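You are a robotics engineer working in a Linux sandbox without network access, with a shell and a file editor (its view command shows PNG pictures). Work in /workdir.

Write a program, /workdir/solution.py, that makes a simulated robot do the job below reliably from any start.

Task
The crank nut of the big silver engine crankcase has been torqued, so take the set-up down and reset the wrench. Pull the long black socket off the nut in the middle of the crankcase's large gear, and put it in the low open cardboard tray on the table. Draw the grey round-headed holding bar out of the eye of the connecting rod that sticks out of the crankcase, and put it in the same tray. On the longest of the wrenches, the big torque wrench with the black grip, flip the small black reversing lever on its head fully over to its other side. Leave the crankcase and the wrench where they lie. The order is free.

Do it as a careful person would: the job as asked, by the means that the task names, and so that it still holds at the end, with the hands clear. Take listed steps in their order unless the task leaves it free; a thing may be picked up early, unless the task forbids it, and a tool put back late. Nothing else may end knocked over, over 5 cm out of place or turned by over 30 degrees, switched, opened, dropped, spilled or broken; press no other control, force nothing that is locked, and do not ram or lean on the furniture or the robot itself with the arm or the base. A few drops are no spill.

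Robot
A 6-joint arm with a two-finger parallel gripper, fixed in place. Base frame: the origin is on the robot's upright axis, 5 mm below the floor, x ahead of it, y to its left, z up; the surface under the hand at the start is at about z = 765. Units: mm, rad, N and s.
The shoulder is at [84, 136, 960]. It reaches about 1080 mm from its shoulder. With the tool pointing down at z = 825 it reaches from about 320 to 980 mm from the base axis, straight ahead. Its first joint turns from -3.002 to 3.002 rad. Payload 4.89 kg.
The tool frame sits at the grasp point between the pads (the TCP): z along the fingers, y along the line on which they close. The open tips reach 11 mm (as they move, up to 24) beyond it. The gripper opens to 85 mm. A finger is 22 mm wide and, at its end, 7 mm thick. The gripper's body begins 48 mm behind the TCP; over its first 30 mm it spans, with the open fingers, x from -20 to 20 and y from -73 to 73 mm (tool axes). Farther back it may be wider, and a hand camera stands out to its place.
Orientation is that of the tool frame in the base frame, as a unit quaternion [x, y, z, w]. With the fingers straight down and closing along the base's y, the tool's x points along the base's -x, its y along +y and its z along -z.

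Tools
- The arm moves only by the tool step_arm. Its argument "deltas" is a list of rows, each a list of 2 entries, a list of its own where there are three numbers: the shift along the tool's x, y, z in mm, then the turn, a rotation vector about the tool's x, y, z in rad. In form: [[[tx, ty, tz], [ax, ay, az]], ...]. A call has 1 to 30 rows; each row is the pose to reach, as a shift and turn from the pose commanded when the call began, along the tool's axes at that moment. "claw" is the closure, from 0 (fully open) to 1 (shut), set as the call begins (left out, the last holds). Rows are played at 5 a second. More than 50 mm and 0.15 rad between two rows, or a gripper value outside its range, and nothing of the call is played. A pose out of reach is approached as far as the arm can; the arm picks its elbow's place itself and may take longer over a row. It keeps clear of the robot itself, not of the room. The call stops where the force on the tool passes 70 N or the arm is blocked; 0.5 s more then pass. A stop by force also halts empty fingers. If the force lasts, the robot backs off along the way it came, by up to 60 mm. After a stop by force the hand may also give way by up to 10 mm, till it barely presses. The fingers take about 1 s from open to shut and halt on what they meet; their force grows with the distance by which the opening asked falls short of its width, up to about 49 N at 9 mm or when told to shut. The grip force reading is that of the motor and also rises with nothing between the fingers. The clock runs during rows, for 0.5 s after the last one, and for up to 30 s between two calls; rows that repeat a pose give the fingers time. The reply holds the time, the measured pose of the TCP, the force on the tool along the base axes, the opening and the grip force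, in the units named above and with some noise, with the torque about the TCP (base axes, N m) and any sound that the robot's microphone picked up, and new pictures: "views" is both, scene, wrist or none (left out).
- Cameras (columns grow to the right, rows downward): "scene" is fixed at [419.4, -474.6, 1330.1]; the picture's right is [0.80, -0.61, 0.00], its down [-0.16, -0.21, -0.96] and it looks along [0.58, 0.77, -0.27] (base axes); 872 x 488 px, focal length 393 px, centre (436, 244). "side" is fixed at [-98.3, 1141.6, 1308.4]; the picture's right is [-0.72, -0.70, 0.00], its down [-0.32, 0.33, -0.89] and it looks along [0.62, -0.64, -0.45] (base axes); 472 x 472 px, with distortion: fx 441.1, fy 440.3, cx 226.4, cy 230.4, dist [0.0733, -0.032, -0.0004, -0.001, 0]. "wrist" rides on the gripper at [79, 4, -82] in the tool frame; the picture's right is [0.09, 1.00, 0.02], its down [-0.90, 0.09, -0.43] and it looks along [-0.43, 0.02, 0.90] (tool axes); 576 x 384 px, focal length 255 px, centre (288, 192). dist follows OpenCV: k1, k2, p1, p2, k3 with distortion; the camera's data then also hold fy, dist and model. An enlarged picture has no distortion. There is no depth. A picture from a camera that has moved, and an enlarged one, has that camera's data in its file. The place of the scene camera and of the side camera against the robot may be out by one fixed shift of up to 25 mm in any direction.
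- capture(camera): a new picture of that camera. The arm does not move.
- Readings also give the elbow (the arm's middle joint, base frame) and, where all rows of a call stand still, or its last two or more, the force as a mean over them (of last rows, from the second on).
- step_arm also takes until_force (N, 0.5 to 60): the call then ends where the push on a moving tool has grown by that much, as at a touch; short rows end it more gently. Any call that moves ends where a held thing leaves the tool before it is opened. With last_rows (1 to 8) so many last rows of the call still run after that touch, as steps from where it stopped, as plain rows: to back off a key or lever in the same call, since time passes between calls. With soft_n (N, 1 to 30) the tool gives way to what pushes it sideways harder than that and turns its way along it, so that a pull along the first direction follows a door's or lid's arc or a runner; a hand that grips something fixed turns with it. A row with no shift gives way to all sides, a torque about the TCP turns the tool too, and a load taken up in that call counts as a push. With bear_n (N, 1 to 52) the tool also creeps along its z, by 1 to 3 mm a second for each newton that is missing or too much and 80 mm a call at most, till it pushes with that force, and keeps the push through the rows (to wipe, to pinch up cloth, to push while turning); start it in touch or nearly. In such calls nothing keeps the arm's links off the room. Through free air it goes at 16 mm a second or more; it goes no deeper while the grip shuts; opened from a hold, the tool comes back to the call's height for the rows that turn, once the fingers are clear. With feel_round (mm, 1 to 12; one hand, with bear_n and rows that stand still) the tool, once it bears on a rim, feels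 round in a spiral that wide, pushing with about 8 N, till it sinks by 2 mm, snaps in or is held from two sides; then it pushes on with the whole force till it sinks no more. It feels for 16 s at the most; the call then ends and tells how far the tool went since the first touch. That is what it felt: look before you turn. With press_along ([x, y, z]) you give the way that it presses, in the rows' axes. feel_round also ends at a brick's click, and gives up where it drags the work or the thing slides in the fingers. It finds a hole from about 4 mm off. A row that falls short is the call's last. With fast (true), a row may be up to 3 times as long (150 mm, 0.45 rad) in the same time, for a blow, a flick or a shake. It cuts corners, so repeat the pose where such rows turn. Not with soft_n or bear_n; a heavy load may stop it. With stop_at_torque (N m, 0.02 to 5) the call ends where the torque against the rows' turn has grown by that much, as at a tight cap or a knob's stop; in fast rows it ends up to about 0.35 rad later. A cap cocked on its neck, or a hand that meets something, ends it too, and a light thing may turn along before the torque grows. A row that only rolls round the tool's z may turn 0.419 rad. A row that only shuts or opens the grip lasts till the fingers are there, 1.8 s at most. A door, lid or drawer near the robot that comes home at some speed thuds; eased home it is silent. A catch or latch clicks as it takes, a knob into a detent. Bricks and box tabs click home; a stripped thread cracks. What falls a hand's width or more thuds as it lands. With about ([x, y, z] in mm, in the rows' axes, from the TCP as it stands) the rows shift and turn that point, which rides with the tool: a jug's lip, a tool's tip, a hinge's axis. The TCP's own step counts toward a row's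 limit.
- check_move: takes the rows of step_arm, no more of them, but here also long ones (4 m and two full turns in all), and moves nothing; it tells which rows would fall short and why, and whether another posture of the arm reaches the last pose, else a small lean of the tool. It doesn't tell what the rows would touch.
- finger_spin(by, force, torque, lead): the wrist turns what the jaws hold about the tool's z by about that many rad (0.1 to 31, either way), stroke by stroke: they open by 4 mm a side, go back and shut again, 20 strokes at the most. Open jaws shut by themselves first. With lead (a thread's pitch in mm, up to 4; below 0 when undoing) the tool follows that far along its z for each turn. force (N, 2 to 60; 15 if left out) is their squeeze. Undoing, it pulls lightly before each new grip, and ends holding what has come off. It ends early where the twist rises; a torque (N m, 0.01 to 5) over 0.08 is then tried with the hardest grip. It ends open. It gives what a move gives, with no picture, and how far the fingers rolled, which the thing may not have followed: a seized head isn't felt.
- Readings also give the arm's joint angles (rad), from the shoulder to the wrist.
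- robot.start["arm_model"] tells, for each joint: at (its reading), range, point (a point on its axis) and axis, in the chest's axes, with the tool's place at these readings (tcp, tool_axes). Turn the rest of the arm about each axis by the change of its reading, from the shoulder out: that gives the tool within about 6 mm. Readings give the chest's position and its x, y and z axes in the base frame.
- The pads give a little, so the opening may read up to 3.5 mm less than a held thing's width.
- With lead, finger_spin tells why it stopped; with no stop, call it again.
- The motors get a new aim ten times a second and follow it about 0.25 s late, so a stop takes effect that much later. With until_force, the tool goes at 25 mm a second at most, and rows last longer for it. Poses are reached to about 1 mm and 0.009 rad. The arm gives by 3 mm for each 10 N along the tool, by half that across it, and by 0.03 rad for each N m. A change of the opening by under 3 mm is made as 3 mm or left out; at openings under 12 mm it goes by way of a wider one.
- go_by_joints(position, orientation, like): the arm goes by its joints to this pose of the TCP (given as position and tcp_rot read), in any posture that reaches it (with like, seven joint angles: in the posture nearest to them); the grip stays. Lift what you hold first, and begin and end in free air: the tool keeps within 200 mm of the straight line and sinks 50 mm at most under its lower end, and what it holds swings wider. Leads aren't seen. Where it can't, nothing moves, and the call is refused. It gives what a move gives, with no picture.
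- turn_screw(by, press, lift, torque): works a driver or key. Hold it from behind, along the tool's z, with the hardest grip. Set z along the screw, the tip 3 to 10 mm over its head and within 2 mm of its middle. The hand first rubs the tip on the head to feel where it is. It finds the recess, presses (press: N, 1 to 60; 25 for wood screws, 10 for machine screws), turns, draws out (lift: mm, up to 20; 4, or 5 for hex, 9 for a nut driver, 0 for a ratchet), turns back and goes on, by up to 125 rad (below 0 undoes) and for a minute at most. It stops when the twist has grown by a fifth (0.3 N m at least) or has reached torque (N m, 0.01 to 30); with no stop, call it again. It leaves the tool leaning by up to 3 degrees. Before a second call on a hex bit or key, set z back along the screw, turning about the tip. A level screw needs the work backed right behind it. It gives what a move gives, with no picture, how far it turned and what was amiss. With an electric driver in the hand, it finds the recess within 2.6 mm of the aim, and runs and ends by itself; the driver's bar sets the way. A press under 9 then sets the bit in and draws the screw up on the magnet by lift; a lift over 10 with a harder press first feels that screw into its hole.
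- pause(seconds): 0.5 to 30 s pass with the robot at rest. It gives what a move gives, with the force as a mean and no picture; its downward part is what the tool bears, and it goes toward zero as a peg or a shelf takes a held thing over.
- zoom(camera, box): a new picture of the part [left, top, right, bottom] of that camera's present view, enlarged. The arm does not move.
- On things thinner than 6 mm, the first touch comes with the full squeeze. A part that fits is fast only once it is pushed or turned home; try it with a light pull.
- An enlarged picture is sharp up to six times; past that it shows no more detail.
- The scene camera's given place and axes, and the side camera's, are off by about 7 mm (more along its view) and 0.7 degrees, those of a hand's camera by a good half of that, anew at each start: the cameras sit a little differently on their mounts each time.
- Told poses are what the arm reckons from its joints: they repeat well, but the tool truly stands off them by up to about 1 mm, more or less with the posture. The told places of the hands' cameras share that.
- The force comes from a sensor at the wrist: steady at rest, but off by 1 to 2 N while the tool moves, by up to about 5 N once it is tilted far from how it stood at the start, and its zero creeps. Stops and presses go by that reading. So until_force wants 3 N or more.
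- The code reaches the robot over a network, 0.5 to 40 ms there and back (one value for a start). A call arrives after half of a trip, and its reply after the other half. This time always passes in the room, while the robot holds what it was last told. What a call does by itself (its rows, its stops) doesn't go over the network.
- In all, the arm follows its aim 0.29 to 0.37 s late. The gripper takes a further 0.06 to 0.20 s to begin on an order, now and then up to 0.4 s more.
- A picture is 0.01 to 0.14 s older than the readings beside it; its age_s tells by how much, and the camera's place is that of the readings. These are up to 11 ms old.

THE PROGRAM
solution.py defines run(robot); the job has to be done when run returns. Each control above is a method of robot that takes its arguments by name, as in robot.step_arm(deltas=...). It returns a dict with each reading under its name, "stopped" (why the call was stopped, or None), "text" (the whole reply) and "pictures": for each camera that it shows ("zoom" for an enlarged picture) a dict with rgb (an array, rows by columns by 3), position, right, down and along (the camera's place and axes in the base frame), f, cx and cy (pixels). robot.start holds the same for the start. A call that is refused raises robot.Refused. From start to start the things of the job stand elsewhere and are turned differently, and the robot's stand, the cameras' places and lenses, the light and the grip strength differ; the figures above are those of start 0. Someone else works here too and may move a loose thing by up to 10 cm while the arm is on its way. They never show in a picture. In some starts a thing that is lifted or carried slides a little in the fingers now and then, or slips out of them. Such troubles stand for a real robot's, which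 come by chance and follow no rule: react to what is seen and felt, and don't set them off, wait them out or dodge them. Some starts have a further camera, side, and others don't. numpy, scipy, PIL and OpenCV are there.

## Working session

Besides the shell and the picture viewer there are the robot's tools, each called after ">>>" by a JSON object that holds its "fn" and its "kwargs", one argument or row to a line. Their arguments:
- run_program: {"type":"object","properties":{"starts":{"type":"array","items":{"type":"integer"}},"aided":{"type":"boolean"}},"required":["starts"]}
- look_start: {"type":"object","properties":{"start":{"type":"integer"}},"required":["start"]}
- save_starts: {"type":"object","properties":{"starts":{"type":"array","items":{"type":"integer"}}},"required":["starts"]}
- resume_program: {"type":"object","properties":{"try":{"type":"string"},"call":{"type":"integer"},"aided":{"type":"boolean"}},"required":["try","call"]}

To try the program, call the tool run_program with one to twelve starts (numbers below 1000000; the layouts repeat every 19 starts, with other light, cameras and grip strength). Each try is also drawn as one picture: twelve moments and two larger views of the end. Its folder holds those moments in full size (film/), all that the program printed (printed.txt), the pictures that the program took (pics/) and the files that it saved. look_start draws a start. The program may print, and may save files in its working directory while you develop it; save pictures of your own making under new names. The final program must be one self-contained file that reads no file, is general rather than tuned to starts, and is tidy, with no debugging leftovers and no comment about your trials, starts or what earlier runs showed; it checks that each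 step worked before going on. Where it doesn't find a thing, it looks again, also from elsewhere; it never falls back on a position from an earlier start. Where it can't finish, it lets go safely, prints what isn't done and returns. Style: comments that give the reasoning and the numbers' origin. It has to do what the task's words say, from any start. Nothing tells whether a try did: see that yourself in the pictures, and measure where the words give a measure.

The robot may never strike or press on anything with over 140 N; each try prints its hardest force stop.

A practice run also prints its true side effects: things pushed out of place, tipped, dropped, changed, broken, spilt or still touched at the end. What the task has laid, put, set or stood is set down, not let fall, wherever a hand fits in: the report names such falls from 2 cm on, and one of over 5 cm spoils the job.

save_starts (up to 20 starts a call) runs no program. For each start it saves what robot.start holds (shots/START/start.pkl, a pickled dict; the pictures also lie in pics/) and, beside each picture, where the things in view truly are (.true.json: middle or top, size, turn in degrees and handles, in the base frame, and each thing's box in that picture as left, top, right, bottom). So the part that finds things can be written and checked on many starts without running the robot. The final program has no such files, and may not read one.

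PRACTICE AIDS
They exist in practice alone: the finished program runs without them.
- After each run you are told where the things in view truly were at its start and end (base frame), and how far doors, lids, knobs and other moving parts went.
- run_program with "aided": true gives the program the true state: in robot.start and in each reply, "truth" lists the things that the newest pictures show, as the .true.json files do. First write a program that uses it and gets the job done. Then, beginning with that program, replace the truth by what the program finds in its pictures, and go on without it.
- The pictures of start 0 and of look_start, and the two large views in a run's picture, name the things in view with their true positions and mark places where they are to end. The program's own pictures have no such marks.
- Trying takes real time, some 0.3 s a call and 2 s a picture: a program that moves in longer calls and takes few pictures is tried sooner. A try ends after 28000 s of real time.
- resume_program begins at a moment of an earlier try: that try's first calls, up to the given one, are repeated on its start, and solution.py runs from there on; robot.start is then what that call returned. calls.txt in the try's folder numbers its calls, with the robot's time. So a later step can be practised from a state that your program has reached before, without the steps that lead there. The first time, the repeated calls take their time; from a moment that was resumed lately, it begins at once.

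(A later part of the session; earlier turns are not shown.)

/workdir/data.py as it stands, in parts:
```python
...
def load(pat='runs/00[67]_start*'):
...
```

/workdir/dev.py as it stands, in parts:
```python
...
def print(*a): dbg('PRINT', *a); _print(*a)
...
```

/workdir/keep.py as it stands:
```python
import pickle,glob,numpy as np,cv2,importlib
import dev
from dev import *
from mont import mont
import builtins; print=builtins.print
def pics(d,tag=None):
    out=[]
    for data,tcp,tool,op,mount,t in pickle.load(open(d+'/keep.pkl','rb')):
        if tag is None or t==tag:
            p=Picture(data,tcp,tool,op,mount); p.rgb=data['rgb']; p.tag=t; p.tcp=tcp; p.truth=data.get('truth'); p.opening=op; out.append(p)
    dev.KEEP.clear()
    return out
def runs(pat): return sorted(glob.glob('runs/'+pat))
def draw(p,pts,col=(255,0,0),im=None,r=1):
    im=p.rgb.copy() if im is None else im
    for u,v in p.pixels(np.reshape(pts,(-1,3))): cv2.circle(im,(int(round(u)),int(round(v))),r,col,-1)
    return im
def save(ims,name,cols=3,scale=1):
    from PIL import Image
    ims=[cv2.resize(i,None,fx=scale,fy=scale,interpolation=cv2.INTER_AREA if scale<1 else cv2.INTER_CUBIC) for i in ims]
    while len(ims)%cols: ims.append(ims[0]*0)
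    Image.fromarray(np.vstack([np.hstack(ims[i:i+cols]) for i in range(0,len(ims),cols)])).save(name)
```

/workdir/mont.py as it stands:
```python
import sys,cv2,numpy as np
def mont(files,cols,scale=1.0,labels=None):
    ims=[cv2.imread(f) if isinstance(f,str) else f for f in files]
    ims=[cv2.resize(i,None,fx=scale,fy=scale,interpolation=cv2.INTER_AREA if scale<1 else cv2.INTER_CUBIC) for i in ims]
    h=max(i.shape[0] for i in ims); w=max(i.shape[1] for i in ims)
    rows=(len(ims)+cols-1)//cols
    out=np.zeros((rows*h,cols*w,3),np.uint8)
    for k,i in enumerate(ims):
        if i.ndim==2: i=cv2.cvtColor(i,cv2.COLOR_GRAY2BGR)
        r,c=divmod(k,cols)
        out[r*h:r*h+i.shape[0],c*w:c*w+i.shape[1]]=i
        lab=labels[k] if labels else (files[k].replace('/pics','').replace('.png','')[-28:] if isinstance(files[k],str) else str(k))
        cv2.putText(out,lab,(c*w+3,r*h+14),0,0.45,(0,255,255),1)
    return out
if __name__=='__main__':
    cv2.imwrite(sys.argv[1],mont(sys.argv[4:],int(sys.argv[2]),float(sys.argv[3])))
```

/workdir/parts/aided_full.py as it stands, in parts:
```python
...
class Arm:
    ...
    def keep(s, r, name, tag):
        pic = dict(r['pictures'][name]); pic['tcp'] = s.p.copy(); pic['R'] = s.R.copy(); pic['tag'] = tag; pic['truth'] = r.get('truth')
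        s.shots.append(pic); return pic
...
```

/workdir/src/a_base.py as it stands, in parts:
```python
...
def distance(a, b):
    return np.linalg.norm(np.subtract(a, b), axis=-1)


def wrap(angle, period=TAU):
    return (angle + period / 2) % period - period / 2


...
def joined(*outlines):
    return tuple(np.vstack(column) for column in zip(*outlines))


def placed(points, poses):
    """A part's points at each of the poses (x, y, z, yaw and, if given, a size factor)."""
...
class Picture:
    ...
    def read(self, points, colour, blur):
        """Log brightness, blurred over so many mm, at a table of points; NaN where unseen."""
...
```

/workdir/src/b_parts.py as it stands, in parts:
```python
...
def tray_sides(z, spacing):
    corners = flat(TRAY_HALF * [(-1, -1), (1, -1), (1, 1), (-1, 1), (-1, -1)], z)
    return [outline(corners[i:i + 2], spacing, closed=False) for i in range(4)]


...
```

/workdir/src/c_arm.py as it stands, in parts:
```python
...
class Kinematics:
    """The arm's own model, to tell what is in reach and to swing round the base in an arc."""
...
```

>>> {"fn": "run_program", "kwargs": {
  "starts": [128,130,131,132,133,134,135,136],
  "aided": true
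}}

```text
start 128: the program ran to its end; ended at 180 s after 66 calls; force stops 0; side effects: none; picture: runs/016_start128/film.png
truly, at the start (base frame, mm): deep socket middle [842.0, 96.0, 961.0], turned -114.0 degrees; card tray top [521.0, 724.0, 764.0], turned -65.0 degrees; crank holding bar middle [830.0, -6.0, 899.0], turned -117.0 degrees
truly, at the end (base frame, mm): deep socket middle [842.0, 96.0, 961.0], turned -114.0 degrees; card tray top [521.0, 724.0, 764.0], turned -65.0 degrees; crank holding bar middle [830.0, -6.0, 899.0], turned -117.0 degrees; low cardboard tray middle [521.0, 724.0, 786.0], turned -65.0 degrees; hand guard bracket middle [548.0, 446.0, 811.0], turned 25.0 degrees; measuring jug middle [860.0, 796.0, 833.0], turned 94.0 degrees; steel rule middle [826.0, 574.0, 761.0], turned 176.0 degrees; short socket middle [846.0, 617.0, 774.0], turned -93.0 degrees; can lid middle [925.0, 622.0, 943.0], turned -21.0 degrees
truly, parts that move: large torque wrench reversing lever turns from 0 (shut) to 50 (open) degrees: -0 at the start, -0 to -0 on the way, -0 at the end; large starter gear turns from 0 (shut) to 360 (open) degrees: 0 at the start, 0 to 0 on the way, 0 at the end; small idler gear turns from 0 (shut) to 360 (open) degrees: -0 at the start, -0 to -0 on the way, -0 at the end; crankshaft turns from 0 (shut) to 360 (open) degrees: -0.2 at the start, -0.2 to -0.2 on the way, -0.2 at the end; connecting rod turns from 0 (shut) to 360 (open) degrees: -12.3 at the start, -12.3 to -12.3 on the way, -12.3 at the end; cam chain turns from -100 (shut) to 100 (open) degrees: -1.5 at the start, -1.5 to -1.5 on the way, -1.5 at the end; cam chain turns from -100 (shut) to 100 (open) degrees: 1.4 at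 the start, 1.4 to 1.4 on the way, 1.4 at the end; chain tensioner guide turns from 0 (shut) to 12 (open) degrees: -0 at the start, -0 to -0 on the way, -0 at the end
tray [522. 727.] head [838. 303.]

start 130: the program ran to its end; ended at 141 s after 52 calls; force stops 0; side effects: none; picture: runs/016_start130/film.png
truly, at the start (base frame, mm): deep socket middle [770.0, 274.0, 959.0], turned -106.0 degrees; card tray top [396.0, 764.0, 763.0], turned -172.0 degrees; crank holding bar middle [772.0, 170.0, 897.0], turned -109.0 degrees; large starter gear middle [791.0, 265.0, 915.0], turned to 0.0 degrees (shut 0.0, open 360.0); connecting rod middle [783.0, 202.0, 875.0], turned to -12.3 degrees (shut 0.0, open 360.0); chain tensioner guide middle [836.0, 120.0, 873.0], turned to -0.0 degrees (shut 0.0, open 12.0); large torque wrench setting grip middle [584.0, 143.0, 777.0], turned to 0.0 degrees (shut 0.0, open 270.0); small idler gear middle [849.0, 290.0, 935.0], turned to -0.0 degrees (shut 0.0, open 360.0)
truly, at the end (base frame, mm): 
truly, parts that move: large starter gear turns from 0 (shut) to 360 (open) degrees: 0 at the start, 0 to 0 on the way, 0 at the end; connecting rod turns from 0 (shut) to 360 (open) degrees: -12.3 at the start, -12.3 to -12.3 on the way, -12.3 at the end; chain tensioner guide turns from 0 (shut) to 12 (open) degrees: -0 at the start, -0 to -0 on the way, -0 at the end; large torque wrench setting grip turns from 0 (shut) to 270 (open) degrees: 0 at the start, 0 to 0 on the way, 0 at the end; small idler gear turns from 0 (shut) to 360 (open) degrees: -0 at the start, -0 to -0 on the way, -0 at the end; crankshaft turns from 0 (shut) to 360 (open) degrees: -0.2 at the start, -0.2 to -0.2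 on the way, -0.2 at the end; cam chain turns from -100 (shut) to 100 (open) degrees: -1.5 at the start, -1.5 to -1.5 on the way, -1.5 at the end; cam chain turns from -100 (shut) to 100 (open) degrees: 1.4 at the start, 1.4 to 1.4 on the way, 1.4 at the end
tray [398. 765.] head [739. 478.]

start 131: the program ran to its end; ended at 157 s after 56 calls; force stops 0; side effects: none; picture: runs/016_start131/film.png
truly, at the start (base frame, mm): deep socket middle [809.0, 109.0, 954.0], turned -113.0 degrees; card tray top [475.0, 551.0, 758.0], turned -62.0 degrees; crank holding bar middle [799.0, 6.0, 892.0], turned -116.0 degrees; large torque wrench setting grip middle [609.0, 1.0, 772.0], turned to 0.0 degrees (shut 0.0, open 270.0); connecting rod middle [814.0, 36.0, 871.0], turned to -12.3 degrees (shut 0.0, open 360.0); large starter gear middle [829.0, 97.0, 910.0], turned to 0.0 degrees (shut 0.0, open 360.0); chain tensioner guide middle [857.0, -51.0, 868.0], turned to -0.0 degrees (shut 0.0, open 12.0); cam chain middle [767.0, 11.0, 802.0], turned to -3.1 degrees (shut -100.0, open 100.0); cam chain middle [788.0, 7.0, 812.0], turned to -5.5 degrees (shut -100.0, open 100.0); cam chain middle [812.0, 2.0, 823.0], turned to 1.4 degrees (shut -100.0, open 100.0); cam chain middle [838.0, -2.0, 836.0], turned to -1.5 degrees (shut -100.0, open 100.0); bottle cap middle [943.0, -109.0, 942.0], turned -43.0 degrees
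truly, at the end (base frame, mm): deep socket middle [809.0, 109.0, 954.0], turned -113.0 degrees; card tray top [475.0, 551.0, 758.0], turned -62.0 degrees; crank holding bar middle [799.0, 6.0, 892.0], turned -116.0 degrees; large torque wrench reversing lever middle [795.0, 311.0, 780.0], turned to -0.0 degrees (shut 0.0, open 50.0); low cardboard tray middle [475.0, 551.0, 780.0], turned -62.0 degrees; hand guard bracket middle [395.0, 316.0, 804.0], turned -46.0 degrees; steel rule middle [743.0, 597.0, 755.0], turned 163.0 degrees; small torque wrench setting grip middle [710.0, 387.0, 771.0], turned to 0.0 degrees (shut 0.0, open 270.0); measuring jug middle [589.0, 878.0, 826.0], turned -2.0 degrees; can lid middle [880.0, 636.0, 936.0], turned -20.0 degrees; short socket middle [804.0, 635.0, 768.0], turned -90.0 degrees; small ratchet middle [822.0, 542.0, 764.0], turned -166.0 degrees; taper punch middle [816.0, 461.0, 761.0], turned 112.0 degrees; parts cleaner can middle [880.0, 636.0, 844.0], turned -20.0 degrees; paint can middle [801.0, 814.0, 833.0], turned 76.0 degrees
truly, parts that move: large torque wrench setting grip turns from 0 (shut) to 270 (open) degrees: 0 at the start, 0 to 0 on the way, 0 at the end; connecting rod turns from 0 (shut) to 360 (open) degrees: -12.3 at the start, -12.3 to -12.3 on the way, -12.3 at the end; large starter gear turns from 0 (shut) to 360 (open) degrees: 0 at the start, 0 to 0 on the way, 0 at the end; chain tensioner guide turns from 0 (shut) to 12 (open) degrees: -0 at the start, -0 to -0 on the way, -0 at the end; cam chain turns from -100 (shut) to 100 (open) degrees: -3.1 at the start, -3.1 to -3.1 on the way, -3.1 at the end; cam chain turns from -100 (shut) to 100 (open) degrees: -5.5 at the start, -5.5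 to -5.5 on the way, -5.5 at the end; cam chain turns from -100 (shut) to 100 (open) degrees: 1.4 at the start, 1.4 to 1.4 on the way, 1.4 at the end; cam chain turns from -100 (shut) to 100 (open) degrees: -1.5 at the start, -1.5 to -1.5 on the way, -1.5 at the end
tray [478. 551.] head [802. 315.]

start 132: the program ran to its end; ended at 164 s after 59 calls; force stops 0; side effects: none; picture: runs/016_start132/film.png
truly, at the start (base frame, mm): deep socket middle [758.0, 240.0, 952.0], turned -105.0 degrees; card tray top [368.0, 790.0, 755.0], turned -173.0 degrees; crank holding bar middle [762.0, 137.0, 890.0], turned -108.0 degrees; large torque wrench reversing lever middle [718.0, 439.0, 778.0], turned to -0.0 degrees (shut 0.0, open 50.0)
truly, at the end (base frame, mm): deep socket middle [758.0, 240.0, 952.0], turned -105.0 degrees; card tray top [368.0, 790.0, 755.0], turned -173.0 degrees; crank holding bar middle [762.0, 137.0, 890.0], turned -108.0 degrees; large torque wrench reversing lever middle [718.0, 439.0, 778.0], turned to -0.0 degrees (shut 0.0, open 50.0); low cardboard tray middle [368.0, 790.0, 776.0], turned -173.0 degrees; lid middle [599.0, 972.0, 967.0], turned 80.0 degrees; motor oil bottle middle [599.0, 972.0, 863.0], turned 80.0 degrees; steel rule middle [668.0, 709.0, 753.0], turned -175.0 degrees; can lid middle [758.0, 772.0, 934.0], turned -12.0 degrees; short socket middle [690.0, 749.0, 766.0], turned -88.0 degrees; small torque wrench setting grip middle [623.0, 503.0, 768.0], turned to 0.0 degrees (shut 0.0, open 270.0); small ratchet middle [714.0, 671.0, 761.0], turned -158.0 degrees; parts cleaner can middle [758.0, 772.0, 842.0], turned -12.0 degrees
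truly, parts that move: large torque wrench reversing lever turns from 0 (shut) to 50 (open) degrees: -0 at the start, -0 to -0 on the way, -0 at the end; large starter gear turns from 0 (shut) to 360 (open) degrees: 0 at the start, 0 to 0 on the way, 0 at the end; small idler gear turns from 0 (shut) to 360 (open) degrees: -0 at the start, -0 to -0 on the way, -0 at the end; crankshaft turns from 0 (shut) to 360 (open) degrees: -0.2 at the start, -0.2 to -0.2 on the way, -0.2 at the end; connecting rod turns from 0 (shut) to 360 (open) degrees: -12.3 at the start, -12.3 to -12.3 on the way, -12.3 at the end; cam chain turns from -100 (shut) to 100 (open) degrees: -1.5 at the start, -1.5 to -1.5 on the way, -1.5 at the end; cam chain turns from -100 (shut) to 100 (open) degrees: 1.4 at the start, 1.4 to 1.4 on the way, 1.4 at the end; chain tensioner guide turns from 0 (shut) to 12 (open) degrees: -0 at the start, -0 to -0 on the way, -0 at the end
tray [371. 789.] head [723. 444.]

start 133: the program ran to its end; ended at 168 s after 59 calls; force stops 0; side effects: none; picture: runs/016_start133/film.png
truly, at the start (base frame, mm): deep socket middle [805.0, 268.0, 965.0], turned -105.0 degrees; card tray top [453.0, 805.0, 769.0], turned 134.0 degrees; crank holding bar middle [808.0, 165.0, 903.0], turned -109.0 degrees
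truly, at the end (base frame, mm): 
truly, parts that move: large starter gear turns from 0 (shut) to 360 (open) degrees: 0 at the start, 0 to 0 on the way, 0 at the end; small idler gear turns from 0 (shut) to 360 (open) degrees: -0 at the start, -0 to -0 on the way, -0 at the end; crankshaft turns from 0 (shut) to 360 (open) degrees: -0.2 at the start, -0.2 to -0.2 on the way, -0.2 at the end; cam chain turns from -100 (shut) to 100 (open) degrees: 1.4 at the start, 1.4 to 1.4 on the way, 1.4 at the end; chain tensioner guide turns from 0 (shut) to 12 (open) degrees: -0 at the start, -0 to -0 on the way, -0 at the end; cam chain turns from -100 (shut) to 100 (open) degrees: -5.5 at the start, -5.5 to -5.5 on the way, -5.5 at the end; cam chain turns from -100 (shut) to 100 (open) degrees: -3.1 at the start, -3.1 to -3.1 on the way, -3.1 at the end; large torque wrench square drive turns from 0 (shut) to 360 (open) degrees: -0 at the start, -0 to -0 on the way, -0 at the end
tray [453. 805.] head [772. 473.]

start 134: the program ran to its end; ended at 141 s after 53 calls; force stops 0; side effects: none; picture: runs/016_start134/film.png
truly, at the start (base frame, mm): deep socket middle [811.0, 201.0, 969.0], turned -109.0 degrees; card tray top [454.0, 396.0, 772.0], turned -69.0 degrees; crank holding bar middle [808.0, 98.0, 907.0], turned -112.0 degrees; large torque wrench reversing lever middle [784.0, 403.0, 795.0], turned to -0.0 degrees (shut 0.0, open 50.0); large torque wrench setting grip middle [618.0, 80.0, 787.0], turned to 0.0 degrees (shut 0.0, open 270.0)
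truly, at the end (base frame, mm): 
truly, parts that move: large torque wrench reversing lever turns from 0 (shut) to 50 (open) degrees: -0 at the start, -0 to -0 on the way, -0 at the end; large torque wrench setting grip turns from 0 (shut) to 270 (open) degrees: 0 at the start, 0 to 0 on the way, 0 at the end; large starter gear turns from 0 (shut) to 360 (open) degrees: 0 at the start, 0 to 0 on the way, 0 at the end; small idler gear turns from 0 (shut) to 360 (open) degrees: -0 at the start, -0 to -0 on the way, -0 at the end; crankshaft turns from 0 (shut) to 360 (open) degrees: -0.2 at the start, -0.2 to -0.2 on the way, -0.2 at the end; connecting rod turns from 0 (shut) to 360 (open) degrees: -12.3 at the start, -12.3 to -12.3 on the way, -12.3 at the end; cam chain turns from -100 (shut) to 100 (open) degrees: -1.5 at the start, -1.5 to -1.5 on the way, -1.5 at the end; cam chain turns from -100 (shut) to 100 (open) degrees: 1.4 at the start, 1.4 to 1.4 on the way, 1.4 at the end
tray [456. 399.] head [789. 408.]

start 135: the program ran to its end; ended at 1 s after 1 calls; force stops 0; side effects: none; picture: runs/016_start135/film.png
truly, at the start (base frame, mm): deep socket middle [245.0, -770.0, 964.0], turned 160.0 degrees; crank holding bar middle [141.0, -765.0, 902.0], turned 156.0 degrees; large torque wrench reversing lever middle [447.0, -748.0, 790.0], turned to -0.0 degrees (shut 0.0, open 50.0); bottle cap middle [34.0, -923.0, 952.0], turned 172.0 degrees; chain tensioner guide middle [87.0, -825.0, 878.0], turned to -0.0 degrees (shut 0.0, open 12.0); iced tea bottle middle [34.0, -923.0, 860.0], turned 172.0 degrees; cam chain middle [135.0, -803.0, 845.0], turned to -1.5 degrees (shut -100.0, open 100.0); connecting rod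 middle [173.0, -778.0, 880.0], turned to -12.3 degrees (shut 0.0, open 360.0); cam chain middle [139.0, -777.0, 833.0], turned to 1.4 degrees (shut -100.0, open 100.0); cam chain middle [142.0, -753.0, 822.0], turned to -5.5 degrees (shut -100.0, open 100.0); cam chain middle [145.0, -732.0, 812.0], turned to -3.1 degrees (shut -100.0, open 100.0); lamp tail button middle [108.0, -850.0, 786.0], slid to -0.0 (shut 0.0, open 3.0); large starter gear middle [234.0, -791.0, 920.0], turned to 0.0 degrees (shut 0.0, open 360.0); crankshaft middle [225.0, -809.0, 879.0], turned to -0.2 degrees (shut 0.0, open 360.0); small idler gear middle [256.0, -851.0, 940.0], turned to -0.0 degrees (shut 0.0, open 360.0); stubby inspection lamp middle [151.0, -874.0, 783.0], turned 60.0 degrees
truly, at the end (base frame, mm): deep socket middle [245.0, -770.0, 964.0], turned 160.0 degrees; crank holding bar middle [141.0, -765.0, 902.0], turned 156.0 degrees; large torque wrench reversing lever middle [447.0, -748.0, 790.0], turned to -0.0 degrees (shut 0.0, open 50.0); bottle cap middle [34.0, -923.0, 952.0], turned 172.0 degrees; chain tensioner guide middle [87.0, -825.0, 878.0], turned to -0.0 degrees (shut 0.0, open 12.0); iced tea bottle middle [34.0, -923.0, 860.0], turned 172.0 degrees; connecting rod middle [173.0, -778.0, 880.0], turned to -12.3 degrees (shut 0.0, open 360.0); cam chain middle [135.0, -803.0, 845.0], turned to -1.5 degrees (shut -100.0, open 100.0); cam chain middle [139.0, -777.0, 833.0], turned to 1.4 degrees (shut -100.0, open 100.0); cam chain middle [142.0, -753.0, 822.0], turned to -5.5 degrees (shut -100.0, open 100.0); cam chain middle [145.0, -732.0, 812.0], turned to -3.1 degrees (shut -100.0, open 100.0); large starter gear middle [234.0, -791.0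, 920.0], turned to 0.0 degrees (shut 0.0, open 360.0); lamp tail button middle [108.0, -850.0, 786.0], slid to -0.0 (shut 0.0, open 3.0); crankshaft middle [225.0, -809.0, 879.0], turned to -0.2 degrees (shut 0.0, open 360.0); small idler gear middle [256.0, -851.0, 940.0], turned to -0.0 degrees (shut 0.0, open 360.0)
truly, parts that move: large torque wrench reversing lever turns from 0 (shut) to 50 (open) degrees: -0 at the start, -0 to -0 on the way, -0 at the end; chain tensioner guide turns from 0 (shut) to 12 (open) degrees: -0 at the start, -0 to -0 on the way, -0 at the end; cam chain turns from -100 (shut) to 100 (open) degrees: -1.5 at the start, -1.5 to -1.5 on the way, -1.5 at the end; connecting rod turns from 0 (shut) to 360 (open) degrees: -12.3 at the start, -12.3 to -12.3 on the way, -12.3 at the end; cam chain turns from -100 (shut) to 100 (open) degrees: 1.4 at the start, 1.4 to 1.4 on the way, 1.4 at the end; cam chain turns from -100 (shut) to 100 (open) degrees: -5.5 at the start, -5.5 to -5.5 on the way, -5.5 at the end; cam chain turns from -100 (shut) to 100 (open) degrees: -3.1 at the start, -3.1 to -3.1 on the way, -3.1 at the end; lamp tail button slides from 0 (shut) to 3 (open) mm: -0 at the start, -0 to -0 on the way, -0 at the end
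CRASH cp, tool)
    ~~~~~~~~~~~^^^^^^^^^^^
  File "solution.py", line 555, in travel
    self.play(poses + [(tcp, tool)] * 2)
    ~~~~~~~~~^^^^^^^^^^^^^^^^^^^^^^^^^^^
  File "solution.py", line 529, in play
    raise Setback("the arm fell short of a pose")
<run_path>.Setback: the arm fell short of a pose

start 136: the program ran to its end; ended at 143 s after 53 calls; force stops 0; side effects: none; picture: runs/016_start136/film.png
truly, at the start (base frame, mm): deep socket middle [812.0, 211.0, 956.0], turned -107.0 degrees; card tray top [438.0, 514.0, 760.0], turned -37.0 degrees; crank holding bar middle [812.0, 108.0, 894.0], turned -111.0 degrees; large torque wrench reversing lever middle [780.0, 412.0, 782.0], turned to -0.0 degrees (shut 0.0, open 50.0); large starter gear middle [833.0, 202.0, 912.0], turned to 0.0 degrees (shut 0.0, open 360.0); large torque wrench setting grip middle [623.0, 85.0, 774.0], turned to 0.0 degrees (shut 0.0, open 270.0); connecting rod middle [824.0, 139.0, 872.0], turned to -12.3 degrees (shut 0.0, open 360.0); cam chain middle [780.0, 110.0, 804.0], turned to -3.1 degrees (shut -100.0, open 100.0); cam chain middle [801.0, 108.0, 814.0], turned to -5.5 degrees (shut -100.0, open 100.0); chain tensioner guide middle [875.0, 56.0, 870.0], turned to -0.0 degrees (shut 0.0, open 12.0); crankshaft middle [852.0, 194.0, 871.0], turned to -0.2 degrees (shut 0.0, open 360.0); cam chain middle [825.0, 105.0, 825.0], turned to 1.4 degrees (shut -100.0, open 100.0); small idler gear middle [892.0, 226.0, 932.0], turned to -0.0 degrees (shut 0.0, open 360.0); cam chain middle [851.0, 103.0, 838.0], turned to -1.5 degrees (shut -100.0, open 100.0)
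truly, at the end (base frame, mm): deep socket middle [812.0, 211.0, 956.0], turned -107.0 degrees; card tray top [438.0, 514.0, 760.0], turned -37.0 degrees; crank holding bar middle [812.0, 108.0, 894.0], turned -111.0 degrees; large torque wrench reversing lever middle [780.0, 412.0, 782.0], turned to -0.0 degrees (shut 0.0, open 50.0); low cardboard tray middle [438.0, 514.0, 781.0], turned -37.0 degrees; small torque wrench setting grip middle [688.0, 479.0, 772.0], turned to 0.0 degrees (shut 0.0, open 270.0); steel rule middle [725.0, 662.0, 757.0], turned -153.0 degrees; small ratchet middle [784.0, 643.0, 765.0], turned -160.0 degrees; can lid middle [833.0, 743.0, 938.0], turned -14.0 degrees; taper punch middle [786.0, 563.0, 763.0], turned 117.0 degrees; large torque wrench square drive middle [796.0, 438.0, 787.0], turned to -0.0 degrees (shut 0.0, open 360.0); short socket middle [755.0, 733.0, 770.0], turned -93.0 degrees; large torque wrench middle [730.0, 303.0, 770.0], turned -116.0 degrees
truly, parts that move: large torque wrench reversing lever turns from 0 (shut) to 50 (open) degrees: -0 at the start, -0 to -0 on the way, -0 at the end; large starter gear turns from 0 (shut) to 360 (open) degrees: 0 at the start, 0 to 0 on the way, 0 at the end; large torque wrench setting grip turns from 0 (shut) to 270 (open) degrees: 0 at the start, 0 to 0 on the way, 0 at the end; connecting rod turns from 0 (shut) to 360 (open) degrees: -12.3 at the start, -12.3 to -12.3 on the way, -12.3 at the end; cam chain turns from -100 (shut) to 100 (open) degrees: -3.1 at the start, -3.1 to -3.1 on the way, -3.1 at the end; cam chain turns from -100 (shut) to 100 (open) degrees: -5.5 at the start, -5.5 to -5.5 on the way, -5.5 at the end; chain tensioner guide turns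 from 0 (shut) to 12 (open) degrees: -0 at the start, -0 to -0 on the way, -0 at the end; crankshaft turns from 0 (shut) to 360 (open) degrees: -0.2 at the start, -0.2 to -0.2 on the way, -0.2 at the end
tray [440. 514.] head [787. 417.]
```

```bash
cd /workdir; head -5 runs/016_start135/log.txt | cut -c1-600; cat runs/016_start135/calls.txt | cut -c1-400; for d in runs/016*; do echo -n "${d: -3}: "; grep -E '^(FALSE|tray [0-9]|head|lever)' $d/log.txt | awk '{ if ($1=="FALSE") printf "| %s %s -> ", $2,$4; else printf "%s %s ", $1,$2 } END {print ""}'; done; python - <<'E'
from keep import *
p=pics('runs/016_start135')[0]; print(p.tcp,p.tool)
for d in runs('01[0-6]_start*'):
    k=pickle.load(open(d+'/keep.pkl','rb'))[0]; print(d[-10:],k[1],k[2][:,2].round(2),round(np.degrees(wrap(np.arctan2(-k[2][1,0],-k[2][0,0])-np.arctan2(k[1][1],k[1][0]-60)))),end=' ;; ') if int(d[5:8]) in(12,16) else 0
E
```

```text
   TRUE deep socket [245.0, -770.0, 964.0] 160.00 152
   TRUE crank holding bar [141.0, -765.0, 902.0] 156.00 34
aim lean 0.00 [-0.24 -0.97  0.  ]
  #1 t=1.3 n=19 {} [-122.3, -733.3, 1135.4] F [-1.3, 0.4, -1.1] w 85.30 g 0.10 ["out of reach, approached as far as the arm can: row 3 (row 3: the arm would meet the robot's body; short by 14.0 mm and 0.07 rad)"]
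Traceback (most recent call last):
1 1.3 s step_arm
128: tray 0.52 head 0.85 lever 0.80 | tray 0.30 -> tray 0.15 | tray 0.29 -> tray 0.23 | tray 0.27 -> tray 0.24 tray 0.23 | tray 0.23 -> tray 0.21 tray 0.27 | wrench 0.55 -> head 0.12 | wrench 0.54 -> head 0.07 
130: tray 0.62 tray 0.66 head 0.85 lever 0.73 | tray 0.28 -> tray 0.25 | tray 0.26 -> tray 0.17 | tray 0.23 -> tray 0.27 tray 0.25 | tray 0.23 -> tray 0.29 | wrench 0.63 -> head 0.05 | wrench 0.56 -> head 0.17 
131: tray 0.55 head 0.82 lever 0.78 | tray 0.34 -> tray 0.23 | tray 0.29 -> tray 0.21 tray 0.39 tray 0.40 | tray 0.25 -> tray 0.18 | tray 0.20 -> tray 0.21 tray 0.27 | wrench 0.61 -> head 0.08 | wrench 0.56 -> head 0.17 
132: tray 0.60 head 0.80 lever 0.79 | tray 0.27 -> tray 0.27 | tray 0.26 -> tray 0.00 | tray 0.25 -> tray 0.23 tray 0.36 tray 0.36 | tray 0.21 -> tray 0.18 | wrench 0.55 -> head 0.22 | wrench 0.52 -> head 0.22 
133: tray 0.56 head 0.80 lever 0.81 | tray 0.28 -> tray 0.27 | tray 0.26 -> tray 0.12 | tray 0.25 -> tray 0.00 | tray 0.25 -> tray 0.13 | wrench 0.55 -> head 0.05 | wrench 0.52 -> head 0.16 
134: tray 0.52 head 0.82 lever 0.80 | tray 0.28 -> tray 0.23 | tray 0.26 -> tray 0.26 tray 0.27 | tray 0.22 -> tray 0.00 | tray 0.22 -> tray 0.23 tray 0.25 | wrench 0.54 -> head 0.05 | wrench 0.54 -> head 0.17 
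135: 
136: tray 0.50 head 0.81 lever 0.78 | tray 0.31 -> tray 0.26 | tray 0.28 -> tray 0.16 | tray 0.25 -> tray 0.23 | tray 0.25 -> tray 0.23 tray 0.24 tray 0.17 | wrench 0.57 -> head 0.19 | wrench 0.55 -> head 0.16 
[-125.9 -765.7 1092.2] [[-1.  0.  0.]
 [ 0.  1.  0.]
 [ 0.  0. -1.]]
2_start118 [ 475.5   46.3 1159.6] [-0.  0. -1.] -6 ;; 2_start119 [ 340.2 -355.5 1174.7] [ 0.  0. -1.] 52 ;; 2_start120 [ 559.2  -38.4 1120.1] [ 0.  0. -1.] 4 ;; 2_start121 [ 394.1  428.6 1174.1] [ 0.  0. -1.] -52 ;; 2_start122 [ 254.8  499.1 1153.7] [ 0.  0. -1.] -69 ;; 2_start123 [ 228.8  370.4 1208.8] [ 0.  0. -1.] -66 ;; 6_start128 [ 216.5  485.9 1164. ] [ 0.  0. -1.] -72 ;; 6_start130 [ 559.6   95.9 1212.9] [ 0.  0. -1.] -11 ;; 6_start131 [ 552.6  -95.7 1162.8] [ 0.  0. -1.] 11 ;; 6_start132 [ 241.9  407.  1209.5] [ 0. -0. -1.] -66 ;; 6_start133 [ 438.9  144.2 1209.1] [ 0.  0. -1.] -21 ;; 6_start134 [ 554.2  -82.3 1200.8] [ 0.  0. -1.] 9 ;; 6_start135 [-125.9 -765.7 1092.2] [ 0.  0. -1.] 104 ;; 6_start136 [ 557.4   64.1 1174.9] [ 0.  0. -1.] -7 ;; 
```

>>> {"fn": "save_starts", "kwargs": {
  "starts": [135,137,138,139,140,141,142,143,144,145,146,147,148,149,150,151,152,153,154,173]
}}

```text
shots/135: start.pkl, pics/000_scene.true.json, pics/000_wrist.true.json, pics/000_side.true.json
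shots/137: start.pkl, pics/000_scene.true.json, pics/000_wrist.true.json, pics/000_side.true.json
shots/138: start.pkl, pics/000_scene.true.json, pics/000_wrist.true.json, pics/000_side.true.json
shots/139: start.pkl, pics/000_scene.true.json, pics/000_wrist.true.json, pics/000_side.true.json
shots/140: start.pkl, pics/000_scene.true.json, pics/000_wrist.true.json, pics/000_side.true.json
shots/141: start.pkl, pics/000_scene.true.json, pics/000_wrist.true.json, pics/000_side.true.json
shots/142: start.pkl, pics/000_scene.true.json, pics/000_wrist.true.json, pics/000_side.true.json
shots/143: start.pkl, pics/000_scene.true.json, pics/000_wrist.true.json, pics/000_side.true.json
shots/144: start.pkl, pics/000_scene.true.json, pics/000_wrist.true.json, pics/000_side.true.json
shots/145: start.pkl, pics/000_scene.true.json, pics/000_wrist.true.json, pics/000_side.true.json
shots/146: start.pkl, pics/000_scene.true.json, pics/000_wrist.true.json, pics/000_side.true.json
shots/147: start.pkl, pics/000_scene.true.json, pics/000_wrist.true.json, pics/000_side.true.json
shots/148: start.pkl, pics/000_scene.true.json, pics/000_wrist.true.json, pics/000_side.true.json
shots/149: start.pkl, pics/000_scene.true.json, pics/000_wrist.true.json, pics/000_side.true.json
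shots/150: start.pkl, pics/000_scene.true.json, pics/000_wrist.true.json, pics/000_side.true.json
shots/151: start.pkl, pics/000_scene.true.json, pics/000_wrist.true.json, pics/000_side.true.json
shots/152: start.pkl, pics/000_scene.true.json, pics/000_wrist.true.json, pics/000_side.true.json
shots/153: start.pkl, pics/000_scene.true.json, pics/000_wrist.true.json, pics/000_side.true.json
shots/154: start.pkl, pics/000_scene.true.json, pics/000_wrist.true.json, pics/000_side.true.json
shots/173: start.pkl, pics/000_scene.true.json, pics/000_wrist.true.json, pics/000_side.true.json
```

```bash
cd /workdir && cat > t33.py <<'E'
from t20 import *
ims=[]
for d in runs('016_start*'):
    L=re.findall(r'^tray ([\d.]+) (?:\[([^\]]*)\]|None)',open(d+'/log.txt').read(),re.M); P=pics(d,'tray')
    for (s,q),p in list(zip(L,P))[1:]:
        if .27<=float(s)<.5:
            im=draw(p,placed(joined(*tray_sides(50,10))[0],np.array(q.split(),float))); cv2.putText(im,d[-3:]+' '+s,(5,30),0,1,(255,255,0),2); ims.append(im)
save(ims,'v/a.png',4,.55)
E
python t33.py
```

```text
(no output)
```

View /workdir/v/a.png

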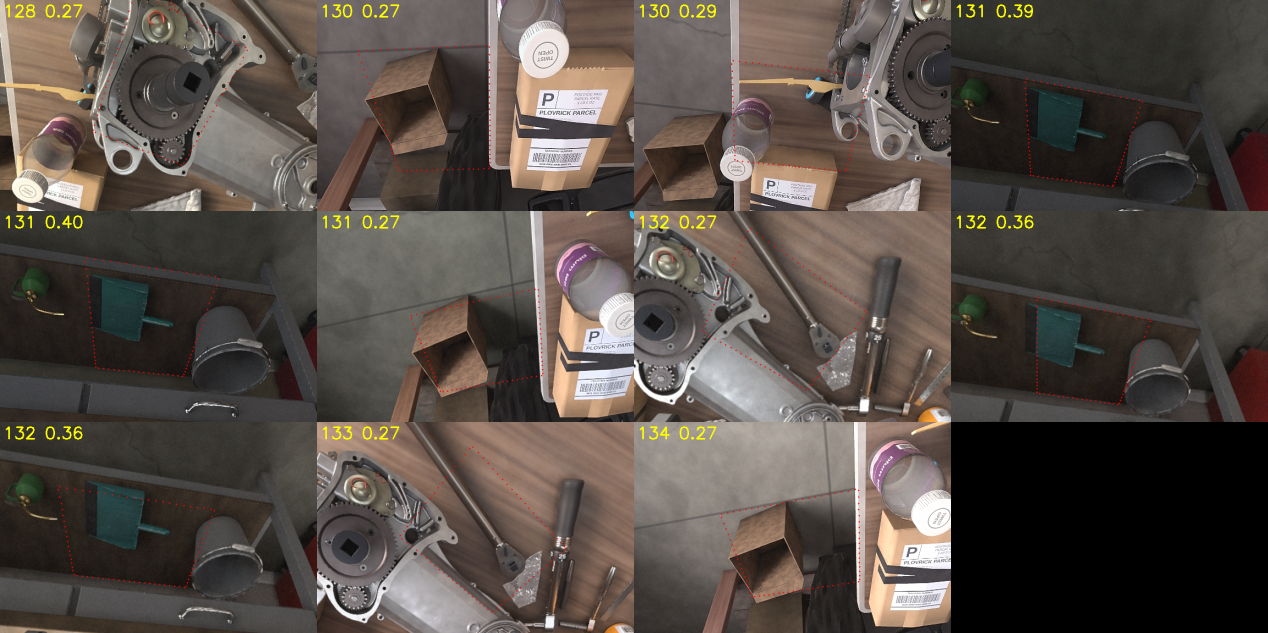

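```bash
cd /workdir && cat > t41.py <<'E'
from keep import *
rows=[]
for f in glob.glob('shots/*/start.pkl'):
    s=int(f.split('/')[1]); S=pickle.load(open(f,'rb')); K=Kinematics(S); w=S['pictures']['wrist']; R=Rotation.from_quat(S['tcp_rot']).as_matrix()
    rows.append((s%19,s,np.array(S['position']).round(),K.at,round(w['f']),((np.array(w['position'])-S['position'])@R).round(),np.array(w['along'])@R))
for r in sorted(rows,key=lambda r:r[:2]):
    if r[0] in(2,5,10): print(*r)
J=np.array([r[3] for r in rows]); print(len(rows),J.min(0),J.max(0)); print(K.limits)
for i in (2,4,5,6): J=np.array([r[i] for r in rows]); print(J.min(0),J.max(0))
E
python t41.py
```

```text
2 2 [ 119. -548. 1132.] [-1.71  0.1   1.49  1.59  1.57 -1.71] 282 [ 79.  -5. -79.] [-0.4  -0.01  0.92]
2 21 [ 532. -179. 1193.] [-0.63 -0.01  1.45  1.45  1.57 -0.63] 278 [ 80.  -0. -77.] [-0.39 -0.    0.92]
2 135 [-126. -766. 1092.] [-1.98  0.75  0.66  1.41  1.57 -1.98] 266 [ 82.  -4. -84.] [-0.47  0.01  0.88]
2 154 [ 492. -348. 1147.] [-0.92  0.11  1.44  1.55  1.57 -0.92] 256 [ 79.  -0. -80.] [-0.39  0.06  0.92]
2 173 [ 166. -444. 1206.] [-1.63 -0.12  1.52  1.4   1.57 -1.63] 269 [ 86.   1. -80.] [-0.47  0.03  0.88]
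5 5 [ 526. -230. 1109.] [-0.72  0.03  1.63  1.66  1.57 -0.72] 267 [ 79.  -0. -82.] [-0.35 -0.04  0.93]
5 138 [ 213. -427. 1142.] [-1.53 -0.14  1.7   1.56  1.57 -1.53] 252 [ 84.   5. -82.] [-0.36 -0.03  0.93]
10 10 [ 272. -494. 1154.] [-1.42  0.07  1.47  1.54  1.57 -1.42] 229 [ 78.  -4. -79.] [-0.36  0.03  0.93]
10 143 [ 274. -401. 1123.] [-1.38 -0.13  1.75  1.61  1.57 -1.38] 270 [ 83.  -5. -83.] [-0.44  0.03  0.9 ]
10 999999 [ 558.  124. 1158.] [-0.02  0.01  1.52  1.53  1.57 -0.02] 248 [ 85.  -3. -77.] [-0.48  0.04  0.88]
51 [-1.98 -0.33  0.66  1.34  1.57 -1.98] [1.52 0.75 1.88 1.66 1.57 1.52]
[[-2.97  2.97]
 [-1.66  1.95]
 [ 0.03  2.86]
 [-1.15  4.76]
 [-2.97  2.97]
 [-3.05  3.05]]
[-126. -766. 1092.] [ 596.  561. 1222.]
226 283
[ 76.  -6. -84.] [ 87.   6. -77.]
[-0.51 -0.07  0.86] [-0.35  0.06  0.94]
```

View /workdir/shots/135/pics/000_scene.png

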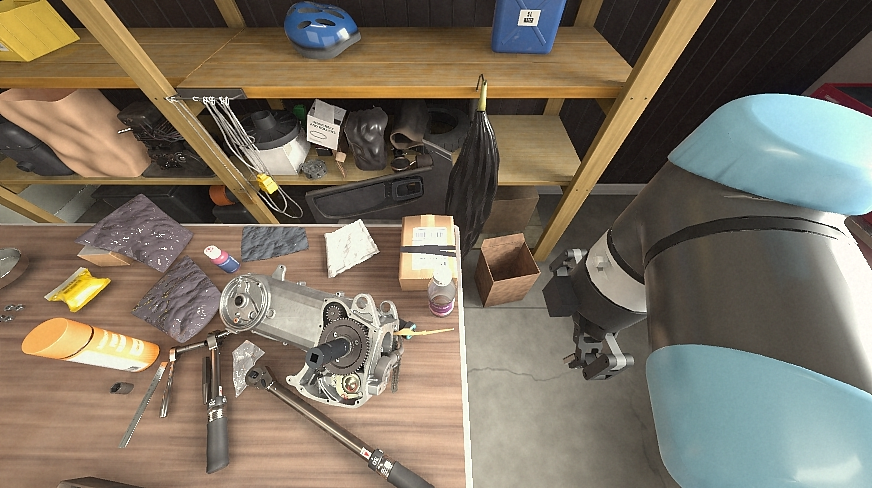

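```bash
cd /workdir && cat > t42.py <<'E'
from keep import *
rows=[]
for f in glob.glob('shots/*/start.pkl'):
    s=int(f.split('/')[1]); S=pickle.load(open(f,'rb')); K=Kinematics(S); P=S['pictures']
    c=np.array(P['scene']['position']); rows.append((round(distance(c[:2],(60,0))),s,s%19,c.round(),np.array(P['scene']['along']),np.array(P['side']['position']).round() if 'side' in P else None,K.at[:3]))
for r in sorted(rows,key=lambda r:r[0])[:16]: print(*r)
print([r[0] for r in sorted(rows,key=lambda r:r[0])])
S=pickle.load(open('shots/135/start.pkl','rb')); print({k:v for k,v in S.items() if k not in('pictures','text')})
E
python t42.py
```

```text
469 57 0 [  56. -469. 1328.] [ 0.2   0.92 -0.34] [ 402. 1423. 1240.] [0.98 0.09 1.55]
469 148 15 [  60. -469. 1492.] [ 0.3   0.93 -0.22] [1336.  934. 1171.] [0.77 0.1  1.5 ]
470 6 6 [  64. -470. 1334.] [ 0.41  0.91 -0.02] [-166.  842. 1119.] [ 0.08 -0.2   1.56]
471 151 18 [  66. -471. 1321.] [ 0.48  0.86 -0.14] [  79. 1301. 1183.] [-0.21  0.02  1.5 ]
473 142 9 [  54. -473. 1312.] [ 0.13  0.82 -0.55] [  48. 1173. 1351.] [ 0.45 -0.24  1.83]
476 50003 14 [  71. -476. 1326.] [ 0.64  0.73 -0.24] [1463.  119. 1294.] [ 0.15 -0.33  1.88]
478 13 13 [  70. -478. 1482.] [ 0.6   0.67 -0.45] [-874.  747. 1188.] [0.84 0.06 1.39]
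480 138 5 [  71.  480. 1316.] [ 0.65 -0.61 -0.46] [ 380.  707. 1306.] [-1.53 -0.14  1.7 ]
480 147 14 [  71. -480. 1318.] [ 0.63  0.6  -0.5 ] [-214.  785. 1365.] [ 0.43 -0.26  1.71]
484 9 9 [  78. -484. 1324.] [ 0.85  0.49 -0.19] [-173. 1028. 1186.] [ 0.15 -0.21  1.65]
486 153 1 [  74.  486. 1323.] [ 0.71 -0.41 -0.57] [-145.  688. 1152.] [-0.3  -0.21  1.55]
487 50004 15 [  71. -487. 1478.] [ 0.64  0.4  -0.65] [1308. -196. 1308.] [0.72 0.04 1.52]
494 152 0 [  75.  494. 1318.] [ 0.74 -0.19 -0.64] [1336.  -72. 1315.] [-0.33 -0.02  1.66]
494 16 16 [  70.  494. 1467.] [ 0.6  -0.19 -0.78] [ 396. 1379. 1198.] [-0.01 -0.11  1.75]
494 38 0 [  77. -494. 1321.] [ 0.82  0.19 -0.54] [-244.  977. 1329.] [-0.4   0.08  1.41]
498 1000 12 [ 218. -473. 1469.] [-0.06  0.82 -0.56] [-599.  596. 1274.] [1.03 0.08 1.39]
[469, 469, 470, 471, 473, 476, 478, 480, 480, 484, 486, 487, 494, 494, 494, 498, 501, 517, 540, 572, 576, 576, 577, 578, 592, 595, 605, 618, 632, 637, 643, 660, 663, 669, 671, 671, 672, 703, 703, 703, 704, 705, 707, 707, 709, 710, 718, 721, 722, 726, 729]
{'stopped': None, 'clock': 0.0, 'position': [-125.9, -765.7, 1092.2], 'tcp_rot': [0.0, 1.0, 0.0, 0.0], 'wrist_force': [0.0, 0.0, 0.0], 'wrist_torque': [0.0, 0.0, 0.0], 'gripper_width': 85.3, 'grasp_force': 0.1, 'joint angles': [-1.981, 0.749, 0.0, 0.661, 1.41, 1.571, -1.979], 'elbow': [-49.1, -268.1, 1271.0], 'chest position': [-0.0, -0.0, 960.0], 'chest axes': [[1.0, 0.0, 0.0], [0.0, 1.0, 0.0], [0.0, 0.0, 1.0]], 'arm_model': {'at': [-1.98008, 0.74857, 0.0, 0.66113, 1.4104, 1.57062, -1.97955], 'range': [[-2.96706, 2.96706], [-1.65806, 1.95477], [0.0, 0.0], [0.03491, 2.86234], [-1.15192, 4.76475], [-2.96706, 2.96706], [-3.05433, 3.05433]], 'point': [[60.0, 0.0, 0.0], [186.6, -54.9, 0.0], [186.6, -54.9, 0.0], [-48.7, -268.2, 311.4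], [-202.7, -623.1, 374.2], [-86.2, -673.7, 374.2], [-126.0, -765.5, 274.3]], 'axis': [[0.0, 0.0, 1.0], [0.9174, -0.398, 0.0], [0.0, 0.0, 0.0], [0.9174, -0.398, 0.0], [-0.9174, 0.398, 0.0], [0.398, 0.9174, -0.0007], [-0.0002, -0.0007, -1.0]], 'slides': [False, False, False, False, False, False, False], 'tcp': [-126.0, -765.6, 132.3], 'tool_axes': [[-1.0, 0.0006, 0.0002], [0.0006, 1.0, -0.0007], [-0.0002, -0.0007, -1.0]]}}
```

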